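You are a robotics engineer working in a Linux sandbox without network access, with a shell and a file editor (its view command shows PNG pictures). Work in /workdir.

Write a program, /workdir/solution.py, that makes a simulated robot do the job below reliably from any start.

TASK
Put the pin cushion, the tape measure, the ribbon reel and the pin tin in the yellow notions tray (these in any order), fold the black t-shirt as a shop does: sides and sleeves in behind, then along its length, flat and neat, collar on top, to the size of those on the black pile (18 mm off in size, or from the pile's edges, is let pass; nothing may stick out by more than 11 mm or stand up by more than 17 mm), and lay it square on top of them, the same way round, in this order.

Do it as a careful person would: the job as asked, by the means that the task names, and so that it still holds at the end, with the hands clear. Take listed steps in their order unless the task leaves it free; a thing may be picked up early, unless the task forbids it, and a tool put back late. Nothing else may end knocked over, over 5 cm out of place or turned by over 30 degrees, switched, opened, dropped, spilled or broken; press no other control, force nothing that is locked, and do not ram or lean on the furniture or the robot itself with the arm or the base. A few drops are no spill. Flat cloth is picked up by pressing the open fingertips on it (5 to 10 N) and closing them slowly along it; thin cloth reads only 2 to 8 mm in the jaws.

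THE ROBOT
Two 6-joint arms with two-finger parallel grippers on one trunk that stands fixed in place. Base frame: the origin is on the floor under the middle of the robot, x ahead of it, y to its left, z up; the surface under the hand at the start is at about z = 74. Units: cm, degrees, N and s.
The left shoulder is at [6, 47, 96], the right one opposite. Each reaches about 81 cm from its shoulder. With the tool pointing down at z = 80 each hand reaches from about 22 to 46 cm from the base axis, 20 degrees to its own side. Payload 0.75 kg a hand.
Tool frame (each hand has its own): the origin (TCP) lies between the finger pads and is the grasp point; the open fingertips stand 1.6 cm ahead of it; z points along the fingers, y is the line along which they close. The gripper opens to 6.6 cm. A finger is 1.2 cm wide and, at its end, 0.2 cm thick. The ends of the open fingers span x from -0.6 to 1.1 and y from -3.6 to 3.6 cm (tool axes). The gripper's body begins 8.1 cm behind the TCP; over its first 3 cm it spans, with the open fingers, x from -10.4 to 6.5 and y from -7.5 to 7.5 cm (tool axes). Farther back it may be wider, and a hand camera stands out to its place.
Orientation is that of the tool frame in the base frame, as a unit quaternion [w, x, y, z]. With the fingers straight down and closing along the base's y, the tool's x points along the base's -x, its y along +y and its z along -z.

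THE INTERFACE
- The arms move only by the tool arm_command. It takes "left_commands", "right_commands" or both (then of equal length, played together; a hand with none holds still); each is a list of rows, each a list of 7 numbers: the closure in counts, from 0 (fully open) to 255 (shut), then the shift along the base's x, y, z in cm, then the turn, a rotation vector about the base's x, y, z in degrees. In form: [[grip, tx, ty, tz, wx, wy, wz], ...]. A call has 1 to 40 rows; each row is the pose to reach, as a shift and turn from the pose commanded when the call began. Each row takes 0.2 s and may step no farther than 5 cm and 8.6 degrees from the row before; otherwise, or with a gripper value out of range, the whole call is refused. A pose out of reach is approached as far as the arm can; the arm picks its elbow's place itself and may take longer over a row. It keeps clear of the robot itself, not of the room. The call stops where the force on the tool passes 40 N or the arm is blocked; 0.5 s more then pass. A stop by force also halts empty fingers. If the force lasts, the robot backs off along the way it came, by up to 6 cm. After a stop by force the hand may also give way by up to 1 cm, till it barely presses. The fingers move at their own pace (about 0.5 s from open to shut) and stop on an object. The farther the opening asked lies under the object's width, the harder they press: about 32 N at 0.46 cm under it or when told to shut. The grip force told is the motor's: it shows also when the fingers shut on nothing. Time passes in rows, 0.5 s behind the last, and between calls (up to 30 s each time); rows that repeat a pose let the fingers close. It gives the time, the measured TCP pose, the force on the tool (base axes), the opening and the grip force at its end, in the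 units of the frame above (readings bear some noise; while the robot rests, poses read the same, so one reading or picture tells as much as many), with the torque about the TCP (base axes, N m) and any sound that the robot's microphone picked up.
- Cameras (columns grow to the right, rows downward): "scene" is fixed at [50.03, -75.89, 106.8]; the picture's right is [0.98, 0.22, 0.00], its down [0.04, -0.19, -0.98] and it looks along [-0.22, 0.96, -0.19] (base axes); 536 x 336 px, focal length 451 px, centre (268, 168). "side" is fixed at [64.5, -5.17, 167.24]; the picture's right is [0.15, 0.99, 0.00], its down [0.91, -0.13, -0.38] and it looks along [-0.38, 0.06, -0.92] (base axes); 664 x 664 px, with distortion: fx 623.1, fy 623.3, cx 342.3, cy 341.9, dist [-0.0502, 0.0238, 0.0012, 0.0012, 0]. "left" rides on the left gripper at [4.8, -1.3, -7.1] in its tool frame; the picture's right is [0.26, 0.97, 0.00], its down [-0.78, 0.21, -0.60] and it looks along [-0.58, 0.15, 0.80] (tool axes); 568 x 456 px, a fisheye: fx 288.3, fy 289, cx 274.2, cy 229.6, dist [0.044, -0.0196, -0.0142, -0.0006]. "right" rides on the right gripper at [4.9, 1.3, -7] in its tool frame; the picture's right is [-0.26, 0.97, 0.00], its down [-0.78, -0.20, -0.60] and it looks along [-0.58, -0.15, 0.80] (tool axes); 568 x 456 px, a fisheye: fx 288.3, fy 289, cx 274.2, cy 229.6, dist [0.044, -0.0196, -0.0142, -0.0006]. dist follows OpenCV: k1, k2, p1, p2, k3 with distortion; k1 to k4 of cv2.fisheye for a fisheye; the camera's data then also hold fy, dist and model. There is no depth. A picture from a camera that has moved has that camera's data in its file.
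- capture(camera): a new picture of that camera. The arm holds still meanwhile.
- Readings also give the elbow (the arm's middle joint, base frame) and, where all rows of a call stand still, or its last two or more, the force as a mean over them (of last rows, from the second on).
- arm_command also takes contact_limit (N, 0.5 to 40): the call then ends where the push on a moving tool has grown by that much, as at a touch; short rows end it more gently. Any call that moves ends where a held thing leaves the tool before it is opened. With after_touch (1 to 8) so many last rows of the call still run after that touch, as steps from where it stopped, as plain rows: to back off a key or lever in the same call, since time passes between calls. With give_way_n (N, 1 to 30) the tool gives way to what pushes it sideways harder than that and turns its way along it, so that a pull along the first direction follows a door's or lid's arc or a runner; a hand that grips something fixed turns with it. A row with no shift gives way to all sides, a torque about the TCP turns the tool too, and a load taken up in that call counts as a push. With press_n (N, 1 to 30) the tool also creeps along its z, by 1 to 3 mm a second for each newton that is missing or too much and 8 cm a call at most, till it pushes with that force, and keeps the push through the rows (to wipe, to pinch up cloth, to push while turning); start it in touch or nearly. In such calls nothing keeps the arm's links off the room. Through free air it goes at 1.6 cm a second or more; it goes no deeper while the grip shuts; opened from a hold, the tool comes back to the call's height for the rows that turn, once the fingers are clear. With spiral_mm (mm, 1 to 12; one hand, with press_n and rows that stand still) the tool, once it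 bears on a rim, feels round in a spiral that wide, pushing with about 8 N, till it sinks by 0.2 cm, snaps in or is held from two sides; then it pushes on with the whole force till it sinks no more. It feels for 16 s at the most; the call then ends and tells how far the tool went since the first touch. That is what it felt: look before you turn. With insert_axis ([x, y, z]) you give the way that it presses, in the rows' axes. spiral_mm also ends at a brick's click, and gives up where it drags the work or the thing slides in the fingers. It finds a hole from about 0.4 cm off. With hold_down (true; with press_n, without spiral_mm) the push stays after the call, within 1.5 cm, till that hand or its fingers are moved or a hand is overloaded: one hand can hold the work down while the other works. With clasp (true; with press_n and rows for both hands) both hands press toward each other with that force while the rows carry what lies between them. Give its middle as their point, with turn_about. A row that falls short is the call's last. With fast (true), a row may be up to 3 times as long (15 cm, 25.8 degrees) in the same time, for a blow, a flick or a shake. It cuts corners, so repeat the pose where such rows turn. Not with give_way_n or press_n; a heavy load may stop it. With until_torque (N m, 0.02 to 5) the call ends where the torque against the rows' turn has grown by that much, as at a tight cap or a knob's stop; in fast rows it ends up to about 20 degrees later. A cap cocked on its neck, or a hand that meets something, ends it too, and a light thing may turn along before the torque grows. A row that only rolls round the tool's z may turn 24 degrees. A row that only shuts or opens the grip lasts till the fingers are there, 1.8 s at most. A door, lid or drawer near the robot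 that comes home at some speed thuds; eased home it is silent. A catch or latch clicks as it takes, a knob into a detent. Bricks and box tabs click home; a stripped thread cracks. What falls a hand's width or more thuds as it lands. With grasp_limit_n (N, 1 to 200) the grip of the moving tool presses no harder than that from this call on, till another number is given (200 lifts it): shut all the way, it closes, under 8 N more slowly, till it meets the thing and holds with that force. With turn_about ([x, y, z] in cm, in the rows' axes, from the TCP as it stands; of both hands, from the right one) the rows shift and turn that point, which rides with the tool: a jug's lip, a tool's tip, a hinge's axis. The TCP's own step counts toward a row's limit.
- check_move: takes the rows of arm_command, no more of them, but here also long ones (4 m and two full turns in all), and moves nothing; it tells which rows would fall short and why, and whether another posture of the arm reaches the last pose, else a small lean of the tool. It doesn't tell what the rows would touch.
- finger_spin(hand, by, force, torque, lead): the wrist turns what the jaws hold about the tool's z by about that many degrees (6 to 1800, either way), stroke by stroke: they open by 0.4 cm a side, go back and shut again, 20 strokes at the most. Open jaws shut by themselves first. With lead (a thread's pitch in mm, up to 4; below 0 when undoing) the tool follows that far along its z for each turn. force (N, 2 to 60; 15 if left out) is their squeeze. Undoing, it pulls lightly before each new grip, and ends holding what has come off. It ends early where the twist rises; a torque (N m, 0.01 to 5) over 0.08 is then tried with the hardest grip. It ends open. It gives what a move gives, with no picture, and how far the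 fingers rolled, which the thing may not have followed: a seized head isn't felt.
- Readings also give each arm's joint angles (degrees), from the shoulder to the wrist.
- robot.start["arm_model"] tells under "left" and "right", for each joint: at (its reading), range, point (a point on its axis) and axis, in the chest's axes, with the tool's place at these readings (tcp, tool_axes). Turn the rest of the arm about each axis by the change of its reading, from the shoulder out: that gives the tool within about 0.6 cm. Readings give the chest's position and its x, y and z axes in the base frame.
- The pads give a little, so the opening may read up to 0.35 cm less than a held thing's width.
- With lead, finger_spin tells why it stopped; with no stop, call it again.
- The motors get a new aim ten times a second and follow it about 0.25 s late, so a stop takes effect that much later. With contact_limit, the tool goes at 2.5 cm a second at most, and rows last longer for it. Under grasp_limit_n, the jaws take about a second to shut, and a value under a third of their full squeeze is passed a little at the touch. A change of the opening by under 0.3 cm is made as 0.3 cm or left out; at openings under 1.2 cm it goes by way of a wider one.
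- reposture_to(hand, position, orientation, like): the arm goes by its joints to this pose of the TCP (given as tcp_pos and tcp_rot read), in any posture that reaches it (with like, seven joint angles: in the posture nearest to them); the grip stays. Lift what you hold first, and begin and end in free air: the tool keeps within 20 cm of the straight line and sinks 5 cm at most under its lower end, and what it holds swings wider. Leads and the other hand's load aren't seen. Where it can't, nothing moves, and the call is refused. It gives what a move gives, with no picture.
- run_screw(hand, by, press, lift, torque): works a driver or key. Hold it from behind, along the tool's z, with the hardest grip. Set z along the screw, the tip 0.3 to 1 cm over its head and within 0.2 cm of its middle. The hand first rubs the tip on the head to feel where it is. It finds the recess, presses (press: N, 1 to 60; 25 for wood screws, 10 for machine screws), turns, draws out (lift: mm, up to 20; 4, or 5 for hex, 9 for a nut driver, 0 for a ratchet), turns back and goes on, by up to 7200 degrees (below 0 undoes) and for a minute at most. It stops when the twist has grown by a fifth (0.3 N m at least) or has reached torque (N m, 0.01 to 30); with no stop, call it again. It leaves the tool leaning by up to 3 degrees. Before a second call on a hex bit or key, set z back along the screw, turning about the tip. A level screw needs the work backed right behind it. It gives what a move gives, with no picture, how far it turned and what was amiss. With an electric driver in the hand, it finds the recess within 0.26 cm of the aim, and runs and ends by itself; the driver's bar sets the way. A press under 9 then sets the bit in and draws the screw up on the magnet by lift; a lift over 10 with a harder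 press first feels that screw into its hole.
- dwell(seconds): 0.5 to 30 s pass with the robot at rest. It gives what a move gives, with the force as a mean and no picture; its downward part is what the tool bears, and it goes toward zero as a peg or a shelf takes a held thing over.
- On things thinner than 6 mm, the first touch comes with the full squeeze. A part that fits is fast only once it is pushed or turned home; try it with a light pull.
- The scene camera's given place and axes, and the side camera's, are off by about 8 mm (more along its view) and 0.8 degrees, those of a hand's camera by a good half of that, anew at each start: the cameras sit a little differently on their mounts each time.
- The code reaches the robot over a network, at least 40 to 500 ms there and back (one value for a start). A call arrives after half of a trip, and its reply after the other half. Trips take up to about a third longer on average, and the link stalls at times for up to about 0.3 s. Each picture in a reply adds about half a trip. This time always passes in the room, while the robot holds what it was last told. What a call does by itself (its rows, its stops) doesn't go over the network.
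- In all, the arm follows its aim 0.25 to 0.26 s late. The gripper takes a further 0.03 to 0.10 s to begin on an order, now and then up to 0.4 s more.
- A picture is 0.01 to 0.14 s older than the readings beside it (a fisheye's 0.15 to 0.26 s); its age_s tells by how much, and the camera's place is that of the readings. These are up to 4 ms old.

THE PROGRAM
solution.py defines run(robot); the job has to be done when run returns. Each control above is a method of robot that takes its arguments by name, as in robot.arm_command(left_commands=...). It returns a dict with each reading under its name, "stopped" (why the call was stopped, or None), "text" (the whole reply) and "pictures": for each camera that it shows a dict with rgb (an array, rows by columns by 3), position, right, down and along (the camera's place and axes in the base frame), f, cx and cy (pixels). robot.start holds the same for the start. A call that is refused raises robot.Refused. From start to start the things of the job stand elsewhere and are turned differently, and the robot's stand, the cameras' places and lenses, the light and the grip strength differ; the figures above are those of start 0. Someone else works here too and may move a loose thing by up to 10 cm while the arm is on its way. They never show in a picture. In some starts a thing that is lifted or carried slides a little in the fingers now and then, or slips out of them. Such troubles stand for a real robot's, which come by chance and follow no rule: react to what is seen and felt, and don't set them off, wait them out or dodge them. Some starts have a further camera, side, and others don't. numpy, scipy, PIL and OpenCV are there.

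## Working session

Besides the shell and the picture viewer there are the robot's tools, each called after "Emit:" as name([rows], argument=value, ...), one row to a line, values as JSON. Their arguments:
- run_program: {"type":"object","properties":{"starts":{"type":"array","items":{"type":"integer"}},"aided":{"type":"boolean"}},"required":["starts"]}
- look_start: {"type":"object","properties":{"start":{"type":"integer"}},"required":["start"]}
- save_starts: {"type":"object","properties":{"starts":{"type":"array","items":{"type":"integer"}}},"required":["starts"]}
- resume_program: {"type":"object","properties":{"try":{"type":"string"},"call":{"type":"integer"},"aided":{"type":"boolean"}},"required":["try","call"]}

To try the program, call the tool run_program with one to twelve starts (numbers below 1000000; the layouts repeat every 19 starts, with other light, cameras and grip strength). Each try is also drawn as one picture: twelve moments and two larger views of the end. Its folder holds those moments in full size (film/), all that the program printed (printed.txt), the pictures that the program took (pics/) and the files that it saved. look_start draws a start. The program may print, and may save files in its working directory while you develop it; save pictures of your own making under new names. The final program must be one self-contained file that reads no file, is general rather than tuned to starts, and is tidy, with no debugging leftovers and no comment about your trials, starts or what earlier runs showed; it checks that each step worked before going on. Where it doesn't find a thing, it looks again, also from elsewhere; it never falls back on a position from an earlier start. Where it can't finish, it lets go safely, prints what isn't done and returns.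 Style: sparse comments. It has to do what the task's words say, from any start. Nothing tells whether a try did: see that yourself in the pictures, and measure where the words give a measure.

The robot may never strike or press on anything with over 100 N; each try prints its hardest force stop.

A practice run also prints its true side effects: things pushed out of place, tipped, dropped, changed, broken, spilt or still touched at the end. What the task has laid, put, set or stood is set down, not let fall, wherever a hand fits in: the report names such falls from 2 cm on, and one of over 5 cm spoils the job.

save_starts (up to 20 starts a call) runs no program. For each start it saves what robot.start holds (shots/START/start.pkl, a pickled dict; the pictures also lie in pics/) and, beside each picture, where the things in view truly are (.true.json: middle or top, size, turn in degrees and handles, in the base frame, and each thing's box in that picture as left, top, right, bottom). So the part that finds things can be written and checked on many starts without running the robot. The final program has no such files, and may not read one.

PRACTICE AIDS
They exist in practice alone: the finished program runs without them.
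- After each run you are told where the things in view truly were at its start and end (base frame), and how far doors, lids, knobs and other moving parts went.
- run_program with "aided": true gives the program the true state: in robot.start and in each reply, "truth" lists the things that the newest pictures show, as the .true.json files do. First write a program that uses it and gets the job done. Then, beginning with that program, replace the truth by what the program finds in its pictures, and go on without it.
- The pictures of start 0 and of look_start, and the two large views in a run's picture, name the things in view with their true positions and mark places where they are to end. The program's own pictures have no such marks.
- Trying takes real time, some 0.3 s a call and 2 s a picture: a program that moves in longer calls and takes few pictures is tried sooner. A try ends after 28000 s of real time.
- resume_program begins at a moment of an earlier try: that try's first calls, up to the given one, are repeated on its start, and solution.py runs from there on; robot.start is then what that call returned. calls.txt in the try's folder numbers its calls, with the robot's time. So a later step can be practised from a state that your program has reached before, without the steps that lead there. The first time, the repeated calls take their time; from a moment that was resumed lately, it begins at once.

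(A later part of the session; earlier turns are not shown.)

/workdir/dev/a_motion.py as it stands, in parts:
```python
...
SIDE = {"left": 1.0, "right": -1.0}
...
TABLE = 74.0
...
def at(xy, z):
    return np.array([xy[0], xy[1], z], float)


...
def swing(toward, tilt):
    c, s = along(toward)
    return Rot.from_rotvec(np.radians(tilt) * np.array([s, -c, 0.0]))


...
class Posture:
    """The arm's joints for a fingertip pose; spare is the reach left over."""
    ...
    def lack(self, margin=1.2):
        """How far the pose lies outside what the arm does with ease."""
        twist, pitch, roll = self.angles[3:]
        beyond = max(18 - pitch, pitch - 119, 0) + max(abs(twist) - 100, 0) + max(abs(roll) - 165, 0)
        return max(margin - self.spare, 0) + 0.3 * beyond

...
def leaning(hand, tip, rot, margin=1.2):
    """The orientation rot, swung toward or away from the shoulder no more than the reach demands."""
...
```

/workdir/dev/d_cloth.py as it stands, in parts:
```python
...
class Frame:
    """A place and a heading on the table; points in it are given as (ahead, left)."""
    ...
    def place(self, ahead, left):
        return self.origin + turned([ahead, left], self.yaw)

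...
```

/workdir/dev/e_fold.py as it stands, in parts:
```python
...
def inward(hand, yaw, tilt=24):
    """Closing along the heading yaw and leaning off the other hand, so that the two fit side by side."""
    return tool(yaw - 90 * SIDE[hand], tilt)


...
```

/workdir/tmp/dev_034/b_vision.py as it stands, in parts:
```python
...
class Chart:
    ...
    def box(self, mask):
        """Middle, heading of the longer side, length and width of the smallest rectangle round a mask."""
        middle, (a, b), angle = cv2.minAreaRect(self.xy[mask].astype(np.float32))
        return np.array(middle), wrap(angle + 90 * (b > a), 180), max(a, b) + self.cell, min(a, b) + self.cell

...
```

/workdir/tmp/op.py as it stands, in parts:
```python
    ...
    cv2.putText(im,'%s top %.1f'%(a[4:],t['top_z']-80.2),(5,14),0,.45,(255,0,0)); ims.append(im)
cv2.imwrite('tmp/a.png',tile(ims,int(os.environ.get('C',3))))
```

```bash
cd /workdir; for i in 17 18 19 20 21 22 23 24; do echo "=== exp$i"; cat dev/exp$i.py; done; ls -d runs/02[5-9]* runs/03[0-3]* runs/035*
```

```text
=== exp17


def run(robot):
    S = restore(robot, cloth=Folder)
    c, arms, eyes = S["cloth"], S["arms"], S["eyes"]
    c.pile = S["pile"] = Pile(arms, eyes, c.near, (*c.pile.mean(0), 30))
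    c.fold_lengthwise()
    c.survey()
    side_shot(arms)
    c.turn_round()
    side_shot(arms)
    side_shot(arms, "scene")
    arms.go("left", (36, 28, 104), tool(), OPEN)
    c.pile.find()
    log("left", c.pile.slide(np.array([43, -16, 20.]), np.array([2.5, 2, 12])))
    side_shot(arms)
    c.lay_on_pile()
    eyes.look({h: c.lookout(h) for h in HANDS})
    side_shot(arms)
    side_shot(arms, "scene")
=== exp18


def run(robot):
    S = restore(robot, cloth=Folder)
    c, arms, eyes = S["cloth"], S["arms"], S["eyes"]
    c.lay_on_pile()
    eyes.look({h: c.lookout(h) for h in HANDS})
    side_shot(arms)
    side_shot(arms, "scene")
=== exp19


def run(robot):
    S = restore(robot, cloth=Folder)
    c, arms, eyes = S["cloth"], S["arms"], S["eyes"]
    c.survey()
    frame, length, width = c.outline_frame(0, (24, 21))
    lefts = {h: s * (width / 2 - 2.6) for h, s in SIDE.items()}
    edge = {h: c.end_of(frame, lefts[h], -1) for h in HANDS}
    log("bundle", frame.origin, frame.yaw, length, width, edge)
    depth = 2.6
    c.pegs({h: (frame.place(edge[h], lefts[h]), frame.yaw, swing(frame.yaw, 25) * inward(h, frame.yaw)) for h in HANDS}, depth, 0.9)
    side_shot(arms, "scene")
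    hang = length - 1.5
    goal = Frame((46, 0), 0)
    high = hang + 4
    ok = c.carry(lefts, [(frame, length / 2 - hang * np.cos(a), 1 + hang * np.sin(a)) for a in np.radians([15, 35, 55])])
    side_shot(arms, "scene")
    ok = ok and c.carry(lefts, [(frame, length / 2 - 8, high), (goal, -length / 2, high)], rest=3)
    side_shot(arms, "scene")
    if ok:
        c.carry(lefts, [(goal, -length / 2 + hang * np.sin(a), 1.2 + hang * np.cos(a)) for a in np.radians([15, 30, 45])], step=2.0)
        side_shot(arms, "scene")
        c.carry(lefts, [(goal, -length / 2 + hang * np.sin(a), 1.2 + hang * np.cos(a)) for a in np.radians([60, 75, 90])], step=2.0)
    c.lay_down(HANDS, goal.yaw)
    c.survey()
    log("after", [getattr(v, "__dict__", v) for v in c.outline_frame(0, (24, 21))])
    side_shot(arms)
    side_shot(arms, "scene")
=== exp20


def run(robot):
    S = restore(robot, cloth=Folder)
    c, arms, eyes = S["cloth"], S["arms"], S["eyes"]
    c.pile = S["pile"] = Pile(arms, eyes, c.near, (*c.pile.mean(0), 30))
    c.fold_lengthwise()
    c.set_aside()
    side_shot(arms)
    c.pile.find()
    log("left", c.pile.slide(np.array([43, -19, 210.]), np.array([2.5, 2, 9])))
    goal = c.lay_on_pile()
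    eyes.look({h: c.lookout(h) for h in HANDS})
    side_shot(arms)
    side_shot(arms, "scene")
    top = TABLE + c.pile.height
    c.pat({h: [(goal.place(10.5, s * 7.5), tool(goal.yaw - 30 * s, 15, goal.yaw - 90 * s))] for h, s in SIDE.items()}, top)
    arms.go("left", (36, 28, 104), tool(), OPEN)
    c.pat({"right": [(goal.place(a, 0), tool(goal.yaw)) for a in (10.5, 0)]}, top)
    eyes.look({h: c.lookout(h) for h in HANDS})
    side_shot(arms)
    side_shot(arms, "scene")
=== exp21


def scoop(c, yaw=0.0):
    frame, length, width = c.bundle(yaw)
    lefts = {h: s * (width / 2 - 2.6) for h, s in SIDE.items()}
    c.pegs({h: (frame.place(c.end_of(frame, lefts[h], -1), lefts[h]), frame.yaw, swing(frame.yaw, 25) * inward(h, frame.yaw))
            for h in HANDS}, 2.4, 0.9)
    return frame, length, lefts


def lay(c, goal, way, top=0.0):
    frame, length, lefts = scoop(c)
    hang, end = 24.0, way * (length / 2 - 1.4)
    c.carry(lefts, [(frame, -length / 2 + 1.5 + 0.6 * z, z) for z in (4, 12, 20)] + [(frame, 2, top + hang + 3),
                    (goal, end - way * (hang + 4), top + hang + 2)], rest=2)
    side_shot(c.arms, "scene")
    c.carry(lefts, [(goal, end - way * 6, top + 4), (goal, end - way * 3, top + 2.4), (goal, end, top + 1.8)], step=2.2)
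    c.lay_down(HANDS, goal.yaw + 90 - 90 * way)


def twist(c, by, spot):
    arms, h = c.arms, "left"
    frame, length, width = c.bundle()
    side_shot(arms)
    arms.go("right", (30, -36, 104), tool(0))
    mid, r = frame.origin, radial(h, frame.origin)
    by = by / 0.92
    arms.move({h: [(at(mid, 84), tool(r - by / 2), OPEN), (at(mid, 77), None, None), (at(mid, 74.8), None, None)]})
    arms.move({h: [(at((mid + spot) / 2, 74.8), tool(r), None), (at(spot, 74.8), tool(r + by / 2), None), (at(spot, 84), None, None)]}, turn=7)


def run(robot):
    S = restore(robot, cloth=Folder)
    c, arms, eyes = S["cloth"], S["arms"], S["eyes"]
    lay(c, Frame((47, 10), 0), 1)
    twist(c, 180, np.array([47, 14.]))
    eyes.look({h: c.lookout(h) for h in HANDS})
    side_shot(arms)
    lay(c, Frame((46, -8), 0), -1)
    c.bundle()
    side_shot(arms)
    side_shot(arms, "scene")
=== exp22

PZ, PT = 0.25, 8

def run(robot):
    arms = _STATE["arms"] = Arms(robot)
    eyes = _STATE["eyes"] = Eyes(arms)
    pictures = eyes.calibrate()
    near, left_end = table_edges(pictures)
    c = _STATE["cloth"] = Folder(arms, eyes, pictures, near)
    pile = _STATE["pile"] = c.pile
    log("table", near, left_end, "pile", pile.pose, "heap", c.heap)
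    arms.go("left", (30, 45, 108), tool(0))
    c.pinch({"right": (c.heap, 0)}, z=TABLE + 1)
    arms.move({"right": [(at(c.heap, 112), None, None), ((40, 22, 112), tool(60, 60), None), ((40, 22, 90), None, None)]})
    arms.go("right", grip=OPEN)
    arms.go("right", (34, -10, 112), tool(20))
    pile.find()
    log("THERE", pile.slide(np.array([max(near + 17, 46), -16, -128.]), np.array([4, 3, 16])))
    log("BACK", pile.slide(pile.home, np.array([1.5, 1.5, 6])))
=== exp23


def run(robot):
    S = begin(robot, Folder)
    c, arms = S["cloth"], S["arms"]
    for k in range(7):
        try:
            log("STEP", k)
            if c.advance():
                log("FLAT")
                print("flat", k)
                break
        except Slip as e:
            log("SLIP", e)
    else:
        c.survey(); side_shot(arms)
=== exp24


def run(robot):
    S = begin(robot, Folder)
    c, arms = S["cloth"], S["arms"]
    for k in range(10):
        try:
            log("STEP", k)
            frame = c.advance()
            if frame:
                log("FLAT")
                print("flat", k)
                frame = c.fold_sleeves(frame)
                c.fold_sides(frame)
                c.fold_lengthwise()
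                c.bundle()
                side_shot(arms)
                side_shot(arms, "scene")
                break
        except Slip as e:
            log("SLIP", e)
    else:
        c.survey(); side_shot(arms)
runs/025_start12
runs/026_start12
runs/027_start12
runs/028_start12
runs/029_start12
runs/030_start0
runs/030_start13
runs/030_start16
runs/030_start5
runs/030_start8
runs/030_start9
runs/031_start0
runs/031_start16
runs/031_start5
runs/031_start9
runs/032_start0
runs/032_start13
runs/032_start2
runs/032_start4
runs/032_start6
runs/032_start9
runs/033_start0
runs/033_start1
runs/033_start15
runs/033_start16
runs/033_start4
runs/033_start5
runs/033_start6
runs/033_start8
runs/035_start8
```

```bash
cd /workdir; for r in 023 024 025 026 027 028; do d=$(ls -d runs/${r}_* | head -1); echo "== $d"; tail -22 $d/solution.py | grep -c . ; grep -n "def lay_on_pile" -A28 $d/solution.py | cut -c1-170; done 2>/dev/null | head -120
```

```text
== runs/023_start12
19
== runs/024_start12
19
1078:    def lay_on_pile(self):
1079-        arms, pile = self.arms, self.pile
1080-        self.survey()
1081-        frame, length, width = self.outline_frame(0, (24, 21))
1082-        lefts = {h: s * (width / 2 - 2.6) for h, s in SIDE.items()}
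1083-        edge = np.mean([self.end_of(frame, lefts[h], -1) for h in HANDS])
1084-        log("bundle", frame.origin, frame.yaw, length, width, edge)
1085-        depth = 3.0
1086-        self.pegs({h: (frame.place(edge, lefts[h]), frame.yaw, inward(h, frame.yaw)) for h in HANDS}, depth, 1.0)
1087-        held = -edge - depth
1088-        hang, top, goal = held + length / 2, TABLE + pile.height, Frame(pile.pose, pile.pose[2])
1089-        def both(f, ahead, z):
1090-            return {h: (at(f.place(ahead, lefts[h]), z), inward(h, f.yaw), None) for h in HANDS}
1091-        def play(points, **options):
1092-            arms.move({h: [p[h] for p in points] for h in HANDS}, **options)
1093-        play([both(frame, -held + hang * (1 - np.cos(a)), TABLE + 1 + hang * np.sin(a)) for a in np.radians([15, 35, 60])]
1094-             + [both(frame, length / 2 - 6, top + hang + 3), both(goal, -length / 2, top + hang + 3)], step=3.0, rest=3)
1095-        side_shot(arms, "scene")
1096-        play([both(goal, -length / 2 + hang * np.sin(a), top + 1.2 + hang * np.cos(a)) for a in np.radians([15, 30, 45, 60, 75, 90])], step=2.0)
1097-        side_shot(arms, "scene")
1098-        self.let_go(HANDS, 3.5, 7)
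1099-
1100-
1101-import time as _time, pickle as _pickle
1102-_T0 = _time.time()
1103-_N = [0]
1104-_DATA = []
1105-_TRUTH = {}
1106-_LAST = []
== runs/025_start12
19
1106:    def lay_on_pile(self):
1107-        arms, pile = self.arms, self.pile
1108-        self.survey()
1109-        frame, length, width = self.outline_frame(0, (24, 21))
1110-        lefts = {h: s * (width / 2 - 2.6) for h, s in SIDE.items()}
1111-        edge = np.mean([self.end_of(frame, lefts[h], -1) for h in HANDS])
1112-        log("bundle", frame.origin, frame.yaw, length, width, edge)
1113-        depth = 3.4
1114-        self.pegs({h: (frame.place(edge, lefts[h]), frame.yaw, inward(h, frame.yaw)) for h in HANDS}, depth, 0.9)
1115-        held = -edge - depth
1116-        hang, goal = held + length / 2, Frame(pile.pose, pile.pose[2])
1117-        high = pile.height + hang + 3
1118-        self.carry(lefts, [(frame, -held + hang * (1 - np.cos(a)), 1 + hang * np.sin(a)) for a in np.radians([15, 35, 60])]
1119-                   + [(frame, length / 2 - 6, high), (goal, -length / 2, high)], rest=3)
1120-        side_shot(arms, "scene")
1121-        self.carry(lefts, [(goal, -length / 2 + hang * np.sin(a), pile.height + 1.2 + hang * np.cos(a))
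1122-                           for a in np.radians([15, 30, 45, 60, 75, 90])], step=2.0)
1123-        side_shot(arms, "scene")
1124-        self.lay_down(HANDS, goal.yaw)
1125-
1126-
1127-import time as _time, pickle as _pickle
1128-_T0 = _time.time()
1129-_N = [0]
1130-_DATA = []
1131-_TRUTH = {}
1132-_LAST = []
1133-def _fmt(x):
1134-    if isinstance(x, (np.ndarray, float, np.floating)): return np.round(x, 2).tolist()
== runs/026_start12
19
1108:    def lay_on_pile(self):
1109-        arms, pile = self.arms, self.pile
1110-        self.survey()
1111-        frame, length, width = self.outline_frame(0, (24, 21))
1112-        lefts = {h: s * (width / 2 - 2.6) for h, s in SIDE.items()}
1113-        edge = np.mean([self.end_of(frame, lefts[h], -1) for h in HANDS])
1114-        log("bundle", frame.origin, frame.yaw, length, width, edge)
1115-        depth = 3.4
1116-        self.pegs({h: (frame.place(edge, lefts[h]), frame.yaw, swing(frame.yaw, 24) * inward(h, frame.yaw)) for h in HANDS}, depth, 0.9)
1117-        held = -edge - depth
1118-        hang, goal = held + length / 2, Frame(pile.pose, pile.pose[2])
1119-        high = pile.height + hang + 3
1120-        self.carry(lefts, [(frame, -held + hang * (1 - np.cos(a)), 1 + hang * np.sin(a)) for a in np.radians([15, 35, 60])]
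1121-                   + [(frame, length / 2 - 6, high), (goal, -length / 2, high)], rest=3)
1122-        side_shot(arms, "scene")
1123-        self.carry(lefts, [(goal, -length / 2 + hang * np.sin(a), pile.height + 1.2 + hang * np.cos(a))
1124-                           for a in np.radians([15, 30, 45, 60, 75, 90])], step=2.0)
1125-        side_shot(arms, "scene")
1126-        self.lay_down(HANDS, goal.yaw)
1127-
1128-
1129-import time as _time, pickle as _pickle
1130-_T0 = _time.time()
1131-_N = [0]
1132-_DATA = []
1133-_TRUTH = {}
1134-_LAST = []
1135-def _fmt(x):
1136-    if isinstance(x, (np.ndarray, float, np.floating)): return np.round(x, 2).tolist()
== runs/027_start12
22
1108:    def lay_on_pile(self):
1109-        arms, pile = self.arms, self.pile
1110-        self.survey()
1111-        frame, length, width = self.outline_frame(0, (24, 21))
1112-        lefts = {h: s * (width / 2 - 2.6) for h, s in SIDE.items()}
1113-        edge = np.mean([self.end_of(frame, lefts[h], -1) for h in HANDS])
1114-        log("bundle", frame.origin, frame.yaw, length, width, edge)
1115-        depth = 3.4
1116-        self.pegs({h: (frame.place(edge, lefts[h]), frame.yaw, swing(frame.yaw, 24) * inward(h, frame.yaw)) for h in HANDS}, depth, 0.9)
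1117-        held = -edge - depth
1118-        hang, goal = held + length / 2, Frame(pile.pose, pile.pose[2])
1119-        high = pile.height + hang + 3
1120-        self.carry(lefts, [(frame, -held + hang * (1 - np.cos(a)), 1 + hang * np.sin(a)) for a in np.radians([15, 35, 60])]
1121-                   + [(frame, length / 2 - 6, high), (goal, -length / 2, high)], rest=3)
1122-        side_shot(arms, "scene")
1123-        self.carry(lefts, [(goal, -length / 2 + hang * np.sin(a), pile.height + 1.2 + hang * np.cos(a))
1124-                           for a in np.radians([15, 30, 45, 60, 75, 90])], step=2.0)
1125-        side_shot(arms, "scene")
1126-        self.lay_down(HANDS, goal.yaw)
1127-
1128-
1129-import time as _time, pickle as _pickle
1130-_T0 = _time.time()
```

```bash
cd /workdir; ls -d runs/01[89]* runs/02[0-4]*; for r in 025 026; do echo == $r; tail -25 runs/${r}_start12/log.txt | cut -c1-260; done
```

```text
runs/018_start12
runs/019_start12
runs/020_start12
runs/021_start12
runs/022_start12
runs/023_start12
runs/024_start12
== 025
[ 349] left 0.41
[ 351] #200 pic side {'own_corners': [[33.7, 15.9, 75.0], [32.9, 6.5, 75.0], [37.4, 10.3, 74.9], [42.7, 9.9, 76.2]], 'neck': [31.6, 10.6, 74.2], 'lies_open': 0.27, 'top_z': 77.8}
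[ 354] #201 t=381.5 l 7 to [33.0, 14.0, 112.0] tilt 0 err [-0.1, -0.0, -0.1] F [-3, 3, -3] w 6.59   
[ 354] #201 t=381.5 r 7 to [33.0, -14.0, 112.0] tilt 0 err [-0.2, -0.1, -0.0] F [-1, 0, -2] w 6.59   
[ 356] #202 pic left {'own_corners': [[33.7, 15.9, 75.0], [32.9, 6.5, 75.0], [37.4, 10.3, 74.9], [42.7, 9.9, 76.2]], 'neck': [31.6, 10.6, 74.2], 'lies_open': 0.27, 'top_z': 77.8}
[ 357] #203 pic right {'own_corners': [[33.7, 15.9, 75.0], [32.9, 6.5, 75.0], [37.4, 10.3, 74.9], [42.7, 9.9, 76.2]], 'neck': [31.6, 10.6, 74.2], 'lies_open': 0.27, 'top_z': 77.8}
[ 357] bundle [43.19, 11.48] -1.82 26.19 20.85 -11.65
[ 369] #204 t=385.7 l 15 to [33.0, 19.6, 74.2] tilt 23 err [0.3, -0.2, 0.7] F [-4, 4, 21] w 4.14   
[ 369] #204 t=385.7 r 15 to [32.5, 4.0, 74.2] tilt 23 err [0.0, 0.3, 0.7] F [-2, -4, 12] w 4.19   
[ 396] #205 t=387.9 l 5 to [34.1, 19.6, 74.1] tilt 23 err [0.3, -0.4, 0.7] F [-4, 4, 19] w 0.36 {'grasp_limit_n': 200}  
[ 396] #205 t=387.9 r 5 to [33.6, 4.0, 74.1] tilt 23 err [-0.3, 0.7, 0.7] F [-3, -4, 8] w 0.38 {'grasp_limit_n': 200}  
[ 457] #206 t=395.0 l 32 to [27.5, -12.3, 104.6] tilt 29 err [0.0, 0.3, -0.2] F [-2, 6, -3] w 0.31   
[ 457] #206 t=395.0 r 32 to [32.8, -27.1, 104.6] tilt 24 err [-0.1, 0.0, 0.0] F [3, 2, 1] w 0.34   
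[ 459] #207 pic scene {'own_corners': [[25.8, -15.5, 101.6], [29.9, -27.5, 104.1], [24.7, -21.1, 74.1], [38.6, -5.5, 80.2]], 'neck': [30.6, -29.3, 74.1], 'lies_open': 0.23, 'top_z': 105.3}
[ 490] #208 t=399.7 l 19 to [47.6, -5.2, 81.4] tilt 23 err [-0.1, -0.1, 0.2] F [0, 0, 1] w 0.32   
[ 490] #208 t=399.7 r 19 to [52.9, -19.9, 81.4] tilt 24 err [-0.2, -0.1, 0.0] F [-5, -3, 4] w 0.34   
[ 492] #209 pic scene {'own_corners': [[45.6, -6.4, 82.8], [51.4, -21.1, 81.9], [24.7, -21.1, 74.1], [39.2, -5.3, 80.4]], 'neck': [30.6, -29.3, 74.1], 'lies_open': 0.37, 'top_z': 85.2}
[ 551] #210 t=407.7 l 7 to [50.9, -4.0, 88.4] tilt 29 err [0.0, 0.0, -0.4] F [5, -5, -2] w 2.42   
[ 551] #210 t=407.7 r 7 to [56.2, -18.7, 88.4] tilt 23 err [-0.1, 0.1, -0.3] F [1, 1, -2] w 2.44   
[ 555] #211 t=411.4 l 15 to [33.0, 14.0, 112.0] tilt 0 err [0.0, 0.1, -0.1] F [1, -3, 1] w 6.59   
[ 555] #211 t=411.4 r 15 to [33.0, -14.0, 112.0] tilt 0 err [-0.0, 0.1, -0.5] F [-3, -3, -4] w 6.59   
[ 557] #212 pic left {'own_corners': [[45.5, -6.4, 83.0], [52.7, -21.4, 82.4], [24.7, -21.1, 74.1], [39.2, -5.3, 80.4]], 'neck': [30.6, -29.3, 74.1], 'lies_open': 0.39, 'top_z': 85.2}
[ 558] #213 pic right {'own_corners': [[45.5, -6.4, 83.0], [52.7, -21.4, 82.4], [24.7, -21.1, 74.1], [39.2, -5.3, 80.4]], 'neck': [30.6, -29.3, 74.1], 'lies_open': 0.39, 'top_z': 85.2}
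[ 560] #214 pic side {'own_corners': [[45.5, -6.4, 83.0], [52.7, -21.4, 82.4], [24.7, -21.1, 74.1], [39.2, -5.3, 80.4]], 'neck': [30.6, -29.3, 74.1], 'lies_open': 0.39, 'top_z': 85.2}
[ 560] #215 pic scene {'own_corners': [[45.5, -6.4, 83.0], [52.7, -21.4, 82.4], [24.7, -21.1, 74.1], [39.2, -5.3, 80.4]], 'neck': [30.6, -29.3, 74.1], 'lies_open': 0.39, 'top_z': 85.2}
== 026
[ 364] #201 t=381.5 l 7 to [33.0, 14.0, 112.0] tilt 0 err [-0.1, 0.0, -0.1] F [-4, 3, -3] w 6.59   
[ 364] #201 t=381.5 r 7 to [33.0, -14.0, 112.0] tilt 0 err [-0.2, -0.1, -0.0] F [-1, 0, -1] w 6.59   
[ 366] #202 pic left {'own_corners': [[33.7, 15.9, 75.0], [32.9, 6.5, 75.0], [37.4, 10.3, 74.9], [42.7, 9.9, 76.2]], 'neck': [31.6, 10.6, 74.2], 'lies_open': 0.27, 'top_z': 77.8}
[ 368] #203 pic right {'own_corners': [[33.7, 15.9, 75.0], [32.9, 6.5, 75.0], [37.4, 10.3, 74.9], [42.7, 9.9, 76.2]], 'neck': [31.6, 10.6, 74.2], 'lies_open': 0.27, 'top_z': 77.8}
[ 368] bundle [43.18, 11.5] -1.6 26.21 20.82 -11.64
[ 376] #204 t=386.1 l 16 to [32.8, 19.6, 75.0] tilt 14 err [-0.1, 0.2, -0.2] F [-2, 1, 2] w 4.3   
[ 376] #204 t=386.1 r 16 to [32.4, 4.0, 75.0] tilt 31 err [-0.1, 0.1, 0.3] F [-4, -8, 10] w 4.28   
[ 392] #205 t=387.8 l 5 to [34.1, 19.6, 74.1] tilt 14 err [0.1, -0.3, 0.4] F [-3, 2, 14] w 0.34 {'grasp_limit_n': 200}  
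[ 392] #205 t=387.8 r 5 to [33.6, 4.0, 74.1] tilt 31 err [-0.1, 0.8, 0.9] F [-2, -2, 10] w 0.32 {'grasp_limit_n': 200}  
[ 406] #206 t=389.4 l 33 to [27.9, -13.4, 104.6] tilt 32 err [7.8, 32.9, -24.3] F [-1, 0, -2] w 0.0  stopped in row 4 (left hand): the held thing left the tool; the commanded pose is now the measured one NOTOK
[ 406] #206 t=389.4 r 33 to [33.2, -28.1, 104.6] tilt 23 err [2.1, 31.9, -24.8] F [-1, -3, -1] w 0.28  stopped in row 4 (left hand): the held thing left the tool; the commanded pose is now the measured one NOTOK
[ 406] TEXT ['stops so far: 2, the hardest at 40 N', 'stopped in row 4 (left hand): the held thing left the tool; the commanded pose is now the measured one']
[ 408] #207 pic scene {'own_corners': [[33.9, 15.9, 74.8], [34.3, 5.9, 79.2], [37.5, 10.2, 74.9], [42.8, 9.7, 76.1]], 'neck': [32.1, 10.8, 75.9], 'lies_open': 0.27, 'top_z': 80.3}
[ 503] #208 t=397.3 l 35 to [48.0, -6.2, 81.4] tilt 25 err [-0.1, -0.2, 0.0] F [-4, 5, 0] w 0.0   
[ 503] #208 t=397.3 r 35 to [53.3, -20.8, 81.4] tilt 23 err [-0.1, 0.2, 0.4] F [-1, 1, 5] w 0.27   
[ 506] #209 pic scene {'own_corners': [[36.3, -33.1, 78.0], [52.1, -22.2, 81.7], [45.0, -25.5, 85.7], [40.2, -22.4, 86.3]], 'neck': [45.6, -26.5, 80.4], 'lies_open': 0.17, 'top_z': 88.1}
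[ 533] #210 t=400.8 l 7 to [51.3, -5.0, 88.4] tilt 31 err [0.3, 0.1, -0.3] F [4, -4, -1] w 2.39   
[ 533] #210 t=400.8 r 7 to [56.6, -19.7, 88.4] tilt 24 err [-0.1, 0.0, -0.4] F [1, 1, 0] w 2.37   
[ 537] #211 t=404.5 l 15 to [33.0, 14.0, 112.0] tilt 0 err [-0.4, -0.0, 0.2] F [1, -1, -1] w 6.59   
[ 537] #211 t=404.5 r 15 to [33.0, -14.0, 112.0] tilt 0 err [0.3, -0.1, -0.2] F [-2, -3, -3] w 6.57   
[ 539] #212 pic left {'own_corners': [[36.1, -33.1, 76.8], [52.3, -23.0, 82.5], [44.1, -26.6, 85.9], [39.6, -22.9, 86.2]], 'neck': [45.4, -26.4, 80.4], 'lies_open': 0.18, 'top_z': 88.2}
[ 540] #213 pic right {'own_corners': [[36.1, -33.1, 76.8], [52.3, -23.0, 82.5], [44.1, -26.6, 85.9], [39.6, -22.9, 86.2]], 'neck': [45.4, -26.4, 80.4], 'lies_open': 0.18, 'top_z': 88.2}
[ 542] #214 pic side {'own_corners': [[36.1, -33.1, 76.8], [52.3, -23.0, 82.5], [44.1, -26.6, 85.9], [39.6, -22.9, 86.2]], 'neck': [45.4, -26.4, 80.4], 'lies_open': 0.18, 'top_z': 88.2}
[ 542] #215 pic scene {'own_corners': [[36.1, -33.1, 76.8], [52.3, -23.0, 82.5], [44.1, -26.6, 85.9], [39.6, -22.9, 86.2]], 'neck': [45.4, -26.4, 80.4], 'lies_open': 0.18, 'top_z': 88.2}
```

```bash
cd /workdir; ls runs/027_start12/pics | grep scene | grep png | tail -6; ls runs/028_start12/pics | grep scene | grep png | tail -6;  ls runs/029_start12/pics | grep scene | grep png | tail -6; cat > tmp/mont.py <<'E'
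import sys, numpy as np
from PIL import Image, ImageDraw
# usage: mont.py cols scale file[:l,t,r,b] ...
cols, scale = int(sys.argv[1]), float(sys.argv[2])
ims = []
for a in sys.argv[3:]:
    f, *box = a.split(":")
    im = Image.open(f).convert("RGB")
    if box: im = im.crop(tuple(map(int, box[0].split(","))))
    v = np.asarray(im).astype(float) / 255
    im = Image.fromarray((255 * v ** 0.55).astype(np.uint8)).resize((int(im.width * scale), int(im.height * scale)), Image.LANCZOS)
    ImageDraw.Draw(im).text((3, 3), f.replace("runs/", "").replace("/pics/", " "), fill=(255, 0, 0))
    ims.append(im)
w, h = max(i.width for i in ims), max(i.height for i in ims)
out = Image.new("RGB", (w * cols, h * -(-len(ims) // cols)))
for k, im in enumerate(ims): out.paste(im, (k % cols * w, k // cols * h))
out.save("tmp/a.png"); print(out.size)
E
python tmp/mont.py 3 1.9 runs/036_start8/pics/252_scene.png:60,60,330,336 runs/036_start8/pics/259_scene.png:60,60,330,336 runs/036_start8/pics/248_side.png:270,140,540,416
```

```text
208_scene.png
210_scene.png
212_scene.png
214_scene.png
221_scene.png
186_scene.png
282_scene.png
284_scene.png
286_scene.png
292_scene.png
300_scene.png
215_scene.png
237_scene.png
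244_scene.pngTraceback (most recent call last):
  File "/workdir/tmp/mont.py", line 8, in <module>
    im = Image.open(f).convert("RGB")
         ~~~~~~~~~~^^^
    fp = builtins.open(filename, "rb")
FileNotFoundError: [Errno 2] No such file or directory: 'runs/036_start8/pics/252_scene.png'
```

View /workdir/tmp/a.png

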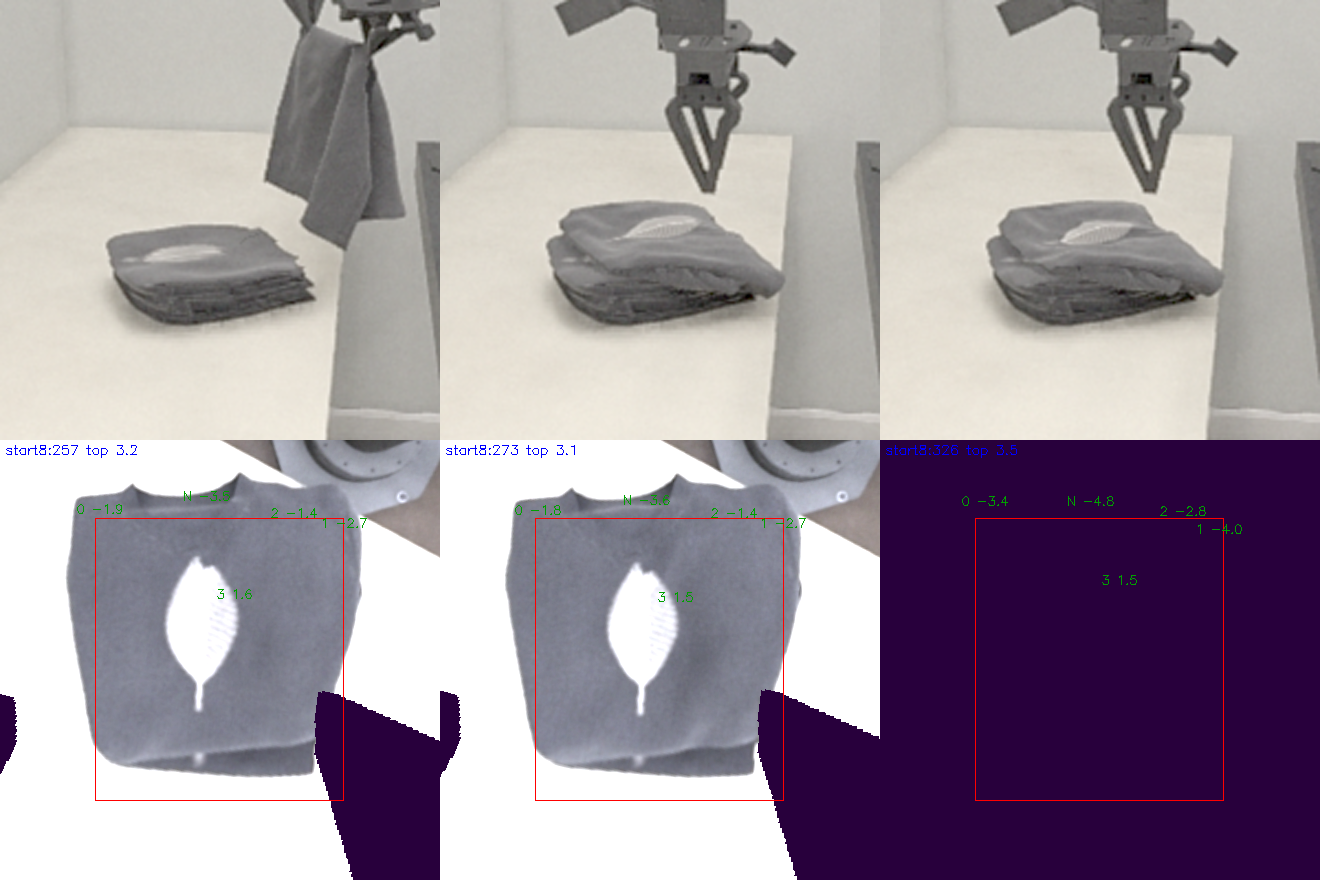

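```bash
cd /workdir; ls runs/029_start12/pics | grep png | tr '\n' ' ' | tail -c 700; echo; ls runs/028_start12/pics | grep png | tr '\n' ' ' | tail -c 500; echo; ls runs/036_start8/pics | grep -E "scene|side" | grep png | tr '\n' ' '; grep -E "#(2[0-4][0-9]) |BUNDLE|bundle" runs/029_start12/log.txt | cut -c1-250 | tail -70
```

```text
207_side.png 209_left.png 210_right.png 215_scene.png 219_left.png 220_right.png 221_side.png 227_left.png 228_right.png 229_side.png 231_left.png 232_right.png 237_scene.png 241_left.png 242_right.png 243_side.png 244_scene.png 
186_scene.png 188_left.png 189_right.png 193_left.png 194_right.png 199_left.png 200_right.png 206_side.png 208_right.png 214_right.png 216_right.png 222_right.png 228_right.png 234_right.png 236_right.png 242_right.png 247_right.png 253_right.png 258_right.png 264_right.png 269_right.png 275_right.png 277_left.png 278_right.png 282_scene.png 284_scene.png 286_scene.png 289_left.png 290_right.png 291_side.png 292_scene.png 297_left.png 298_right.png 299_side.png 300_scene.png 
230_scene.png 234_side.png 242_side.png 289_side.png 293_scene.png 299_side.png 300_scene.png 305_side.png 306_scene.png 310_side.png 311_scene.png 315_side.png 316_scene.png 390_side.png 391_scene.png [ 137] bundle [52.39, 10.66] 4.95 24.69 20.92
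[ 268] bundle [49.65, 10.03] 2.07 26.62 21.37
[ 365] bundle [48.42, 14.69] -19.33 25.46 21.2
[ 511] bundle [44.78, -8.25] -4.73 26.08 23.17
[ 513] #200 pic side {'own_corners': [[54.7, 1.9, 74.6], [52.0, -19.3, 74.2], [51.0, -12.4, 75.8], [49.8, -5.5, 74.7]], 'neck': [56.4, -10.9, 74.2], 'lies_open': 0.32, 'top_z': 78.0}
[ 514] #201 pic scene {'own_corners': [[54.7, 1.9, 74.6], [52.0, -19.3, 74.2], [51.0, -12.4, 75.8], [49.8, -5.5, 74.7]], 'neck': [56.4, -10.9, 74.2], 'lies_open': 0.32, 'top_z': 78.0}
```

```bash
cd /workdir; R=runs/029_start12/pics; Q=runs/028_start12/pics; python tmp/mont.py 4 1.35 $R/207_side.png:200,150,470,420 $R/215_scene.png:100,30,400,300 $R/221_side.png:200,150,470,420 $R/243_side.png:150,150,420,420 $R/237_scene.png:100,30,400,300 $Q/282_scene.png:100,30,400,300 $Q/284_scene.png:100,30,400,300 $Q/292_scene.png:100,60,400,330 $Q/299_side.png:130,170,400,440 runs/036_start8/pics/293_scene.png:100,30,400,300 runs/036_start8/pics/289_side.png:290,190,560,460 runs/036_start8/pics/299_side.png:130,190,400,460
```

```text
(1620, 1092)
```

View /workdir/tmp/a.png

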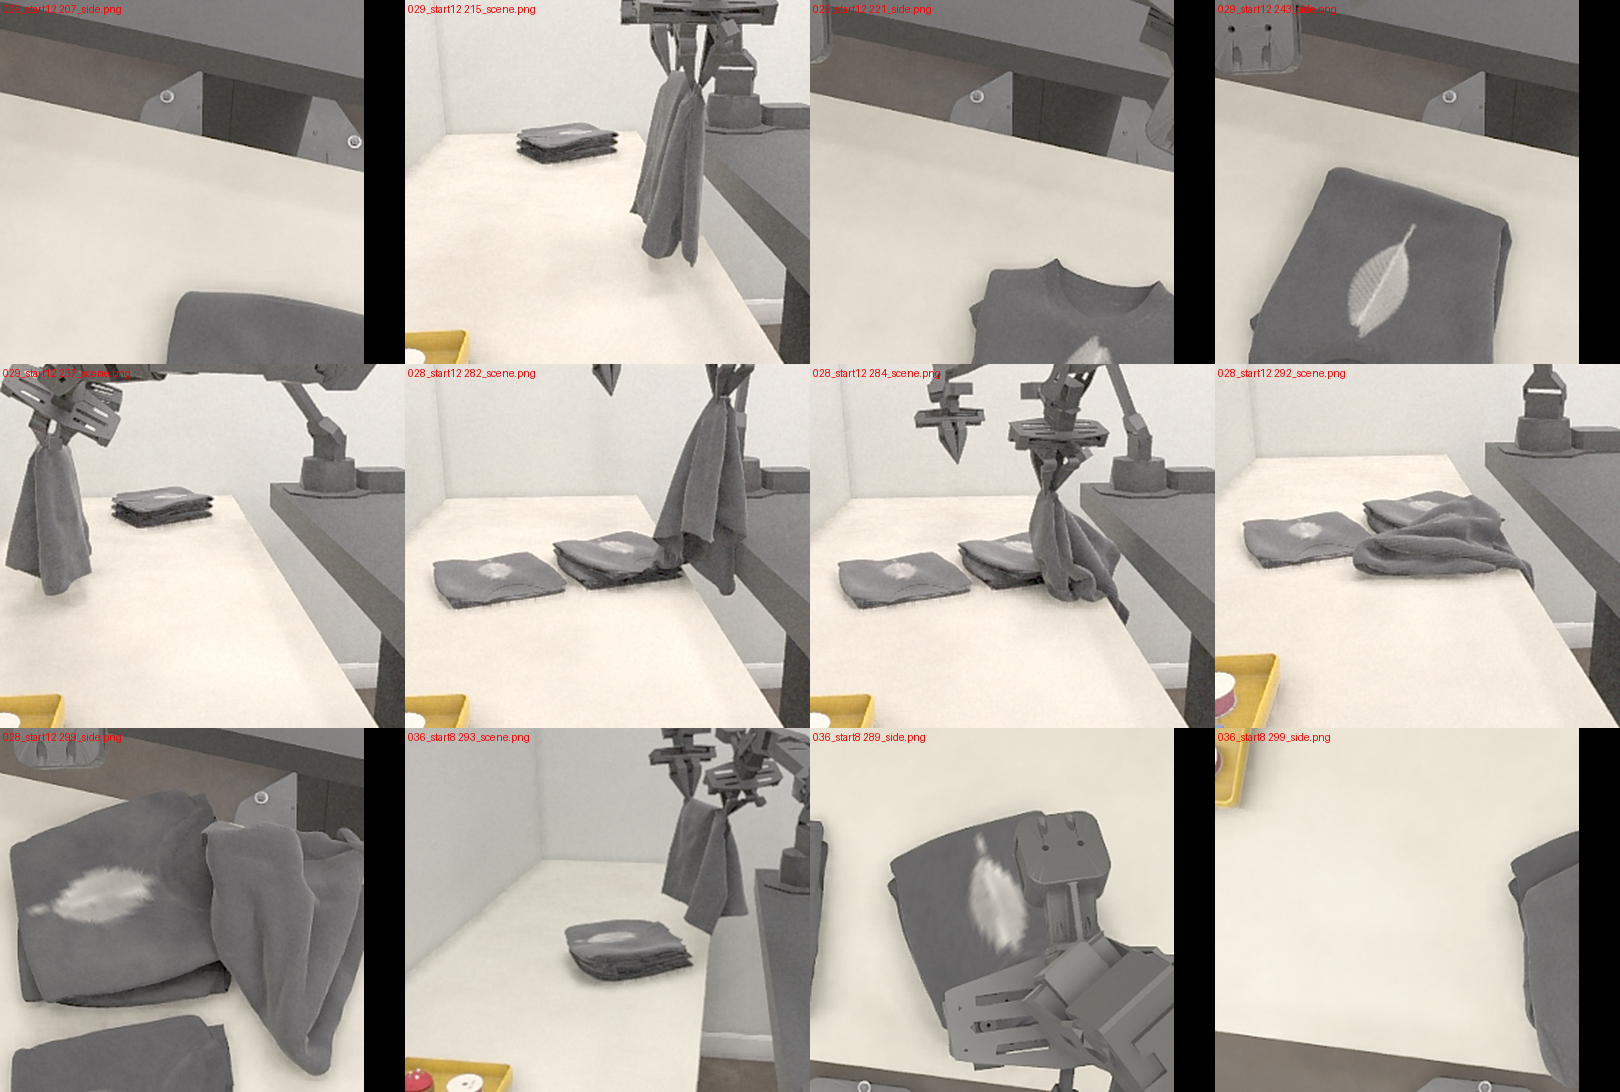

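```bash
cd /workdir; cat > tmp/reach2.py <<'E'
import numpy as np
src = "".join(open("dev/"+f).read() for f in ["a_motion.py","b_vision.py","d_a_pile.py","d_cloth.py","d_spread.py","e_fold.py"])
exec(src)
def level_tilt(h, xy, yaw, z=TABLE+0.5, margin=1.0):
    for t in range(24, 60, 2):
        if Posture(h, at(xy, z), inward(h, yaw, t)).lack(margin) == 0: return t
    return 99
def tilt(h, xy, z, rot):
    r = leaning(h, at(xy, z), rot)
    return int(np.degrees(np.arccos(-r.as_matrix()[2,2]))) + (100 if Posture(h, at(xy,z), r).lack(1.0) else 0)
for xb in (39, 43, 47):
  for psi in (0, -10, -20, -30):
    row = []
    for yb in (10, 12, 14, 16, 18, 20):
        f = Frame((xb, yb), psi)
        row.append("%2d/%2d(%4.1f)" % (level_tilt("left", f.place(7, 7.7), psi), level_tilt("right", f.place(7, -7.7), psi), f.place(12.2, -10.5)[1]))
    print(xb, psi, row)
print()
for xp in (42, 45, 48):
  for yaw in (-130, -145, -160, -175):
    row = []
    for yp in (-15, -18, -21, -24):
        g = Frame((xp, yp), yaw + 180)
        row.append("%3d %3d|%3d %3d (%4.1f)" % (*[tilt(h, g.place(13, s*7.7), 99, inward(h, g.yaw)) for h, s in SIDE.items()], *[tilt(h, g.place(-6, s*7.7), 81.5, swing(g.yaw, 20)*inward(h, g.yaw)) for h, s in SIDE.items()], g.place(12.2, 10.7)[1]))
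    print(xp, yaw, row)
E
python tmp/reach2.py
```

```text
39 0 ['24/24(-0.5)', '24/24( 1.5)', '24/32( 3.5)', '24/42( 5.5)', '24/99( 7.5)', '24/99( 9.5)']
39 -10 ['24/24(-2.5)', '24/24(-0.5)', '24/24( 1.5)', '24/26( 3.5)', '24/32( 5.5)', '24/40( 7.5)']
39 -20 ['24/24(-4.0)', '24/24(-2.0)', '24/24(-0.0)', '24/24( 2.0)', '24/24( 4.0)', '24/30( 6.0)']
39 -30 ['24/24(-5.2)', '24/24(-3.2)', '24/24(-1.2)', '24/24( 0.8)', '24/24( 2.8)', '24/24( 4.8)']
43 0 ['24/32(-0.5)', '24/44( 1.5)', '24/99( 3.5)', '24/99( 5.5)', '24/99( 7.5)', '24/99( 9.5)']
43 -10 ['24/24(-2.5)', '24/24(-0.5)', '24/30( 1.5)', '24/38( 3.5)', '24/50( 5.5)', '24/99( 7.5)']
43 -20 ['24/24(-4.0)', '24/24(-2.0)', '24/24(-0.0)', '24/26( 2.0)', '24/32( 4.0)', '24/40( 6.0)']
43 -30 ['24/24(-5.2)', '24/24(-3.2)', '24/24(-1.2)', '24/24( 0.8)', '24/26( 2.8)', '24/32( 4.8)']
47 0 ['24/99(-0.5)', '24/99( 1.5)', '24/99( 3.5)', '24/99( 5.5)', '24/99( 7.5)', '24/99( 9.5)']
47 -10 ['24/32(-2.5)', '24/40(-0.5)', '24/99( 1.5)', '24/99( 3.5)', '24/99( 5.5)', '24/99( 7.5)']
47 -20 ['24/24(-4.0)', '24/26(-2.0)', '24/32(-0.0)', '24/38( 2.0)', '24/46( 4.0)', '24/99( 6.0)']
47 -30 ['99/24(-5.2)', '99/24(-3.2)', '99/24(-1.2)', '99/28( 0.8)', '24/34( 2.8)', '24/42( 4.8)']

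42 -130 [' 23  32| 38  30 ( 1.2)', ' 23  29| 46  30 (-1.8)', ' 29  26| 61  30 (-4.8)', ' 35  24|169  30 (-7.8)']
42 -145 [' 25  30| 30  30 ( 0.8)', ' 31  27| 36  30 (-2.2)', ' 37  25| 44  30 (-5.2)', ' 43  24| 56  30 (-8.2)']
42 -160 [' 36  26| 30  30 (-0.8)', ' 42  25| 30  30 (-3.8)', ' 48  24| 33  30 (-6.8)', ' 56  24| 42  30 (-9.8)']
42 -175 [' 49  23| 30  26 (-3.3)', ' 55  23| 30  29 (-6.3)', ' 64  23| 30  30 (-9.3)', ' 74  23| 33  30 (-12.3)']
45 -130 [' 23  36| 40  30 ( 1.2)', ' 28  33| 51  30 (-1.8)', ' 34  30|168  30 (-4.8)', ' 40  27|170  30 (-7.8)']
45 -145 [' 31  35| 30  30 ( 0.8)', ' 35  31| 38  30 (-2.2)', ' 41  29| 47  30 (-5.2)', ' 49  27| 68  30 (-8.2)']
45 -160 [' 42  30| 30  30 (-0.8)', ' 48  28| 30  30 (-3.8)', ' 54  27| 36  30 (-6.8)', ' 62  26| 46  30 (-9.8)']
45 -175 [' 54  25| 30  30 (-3.3)', ' 62  24| 30  30 (-6.3)', ' 72  23| 30  30 (-9.3)', '187  23| 38  30 (-12.3)']
48 -130 [' 26  42| 44  30 ( 1.2)', ' 32  38| 56  30 (-1.8)', ' 38  35|169  30 (-4.8)', ' 46  32|170  30 (-7.8)']
48 -145 [' 35  40| 34  30 ( 0.8)', ' 41  37| 41  30 (-2.2)', ' 47  34| 52  30 (-5.2)', ' 55  31|168  30 (-8.2)']
48 -160 [' 48  35| 30  30 (-0.8)', ' 54  33| 32  30 (-3.8)', ' 61  31| 40  30 (-6.8)', ' 72  29| 51  30 (-9.8)']
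48 -175 [' 63  30| 30  30 (-3.3)', ' 72  27| 30  30 (-6.3)', '187  26| 33  30 (-9.3)', '188  25| 42  30 (-12.3)']
```

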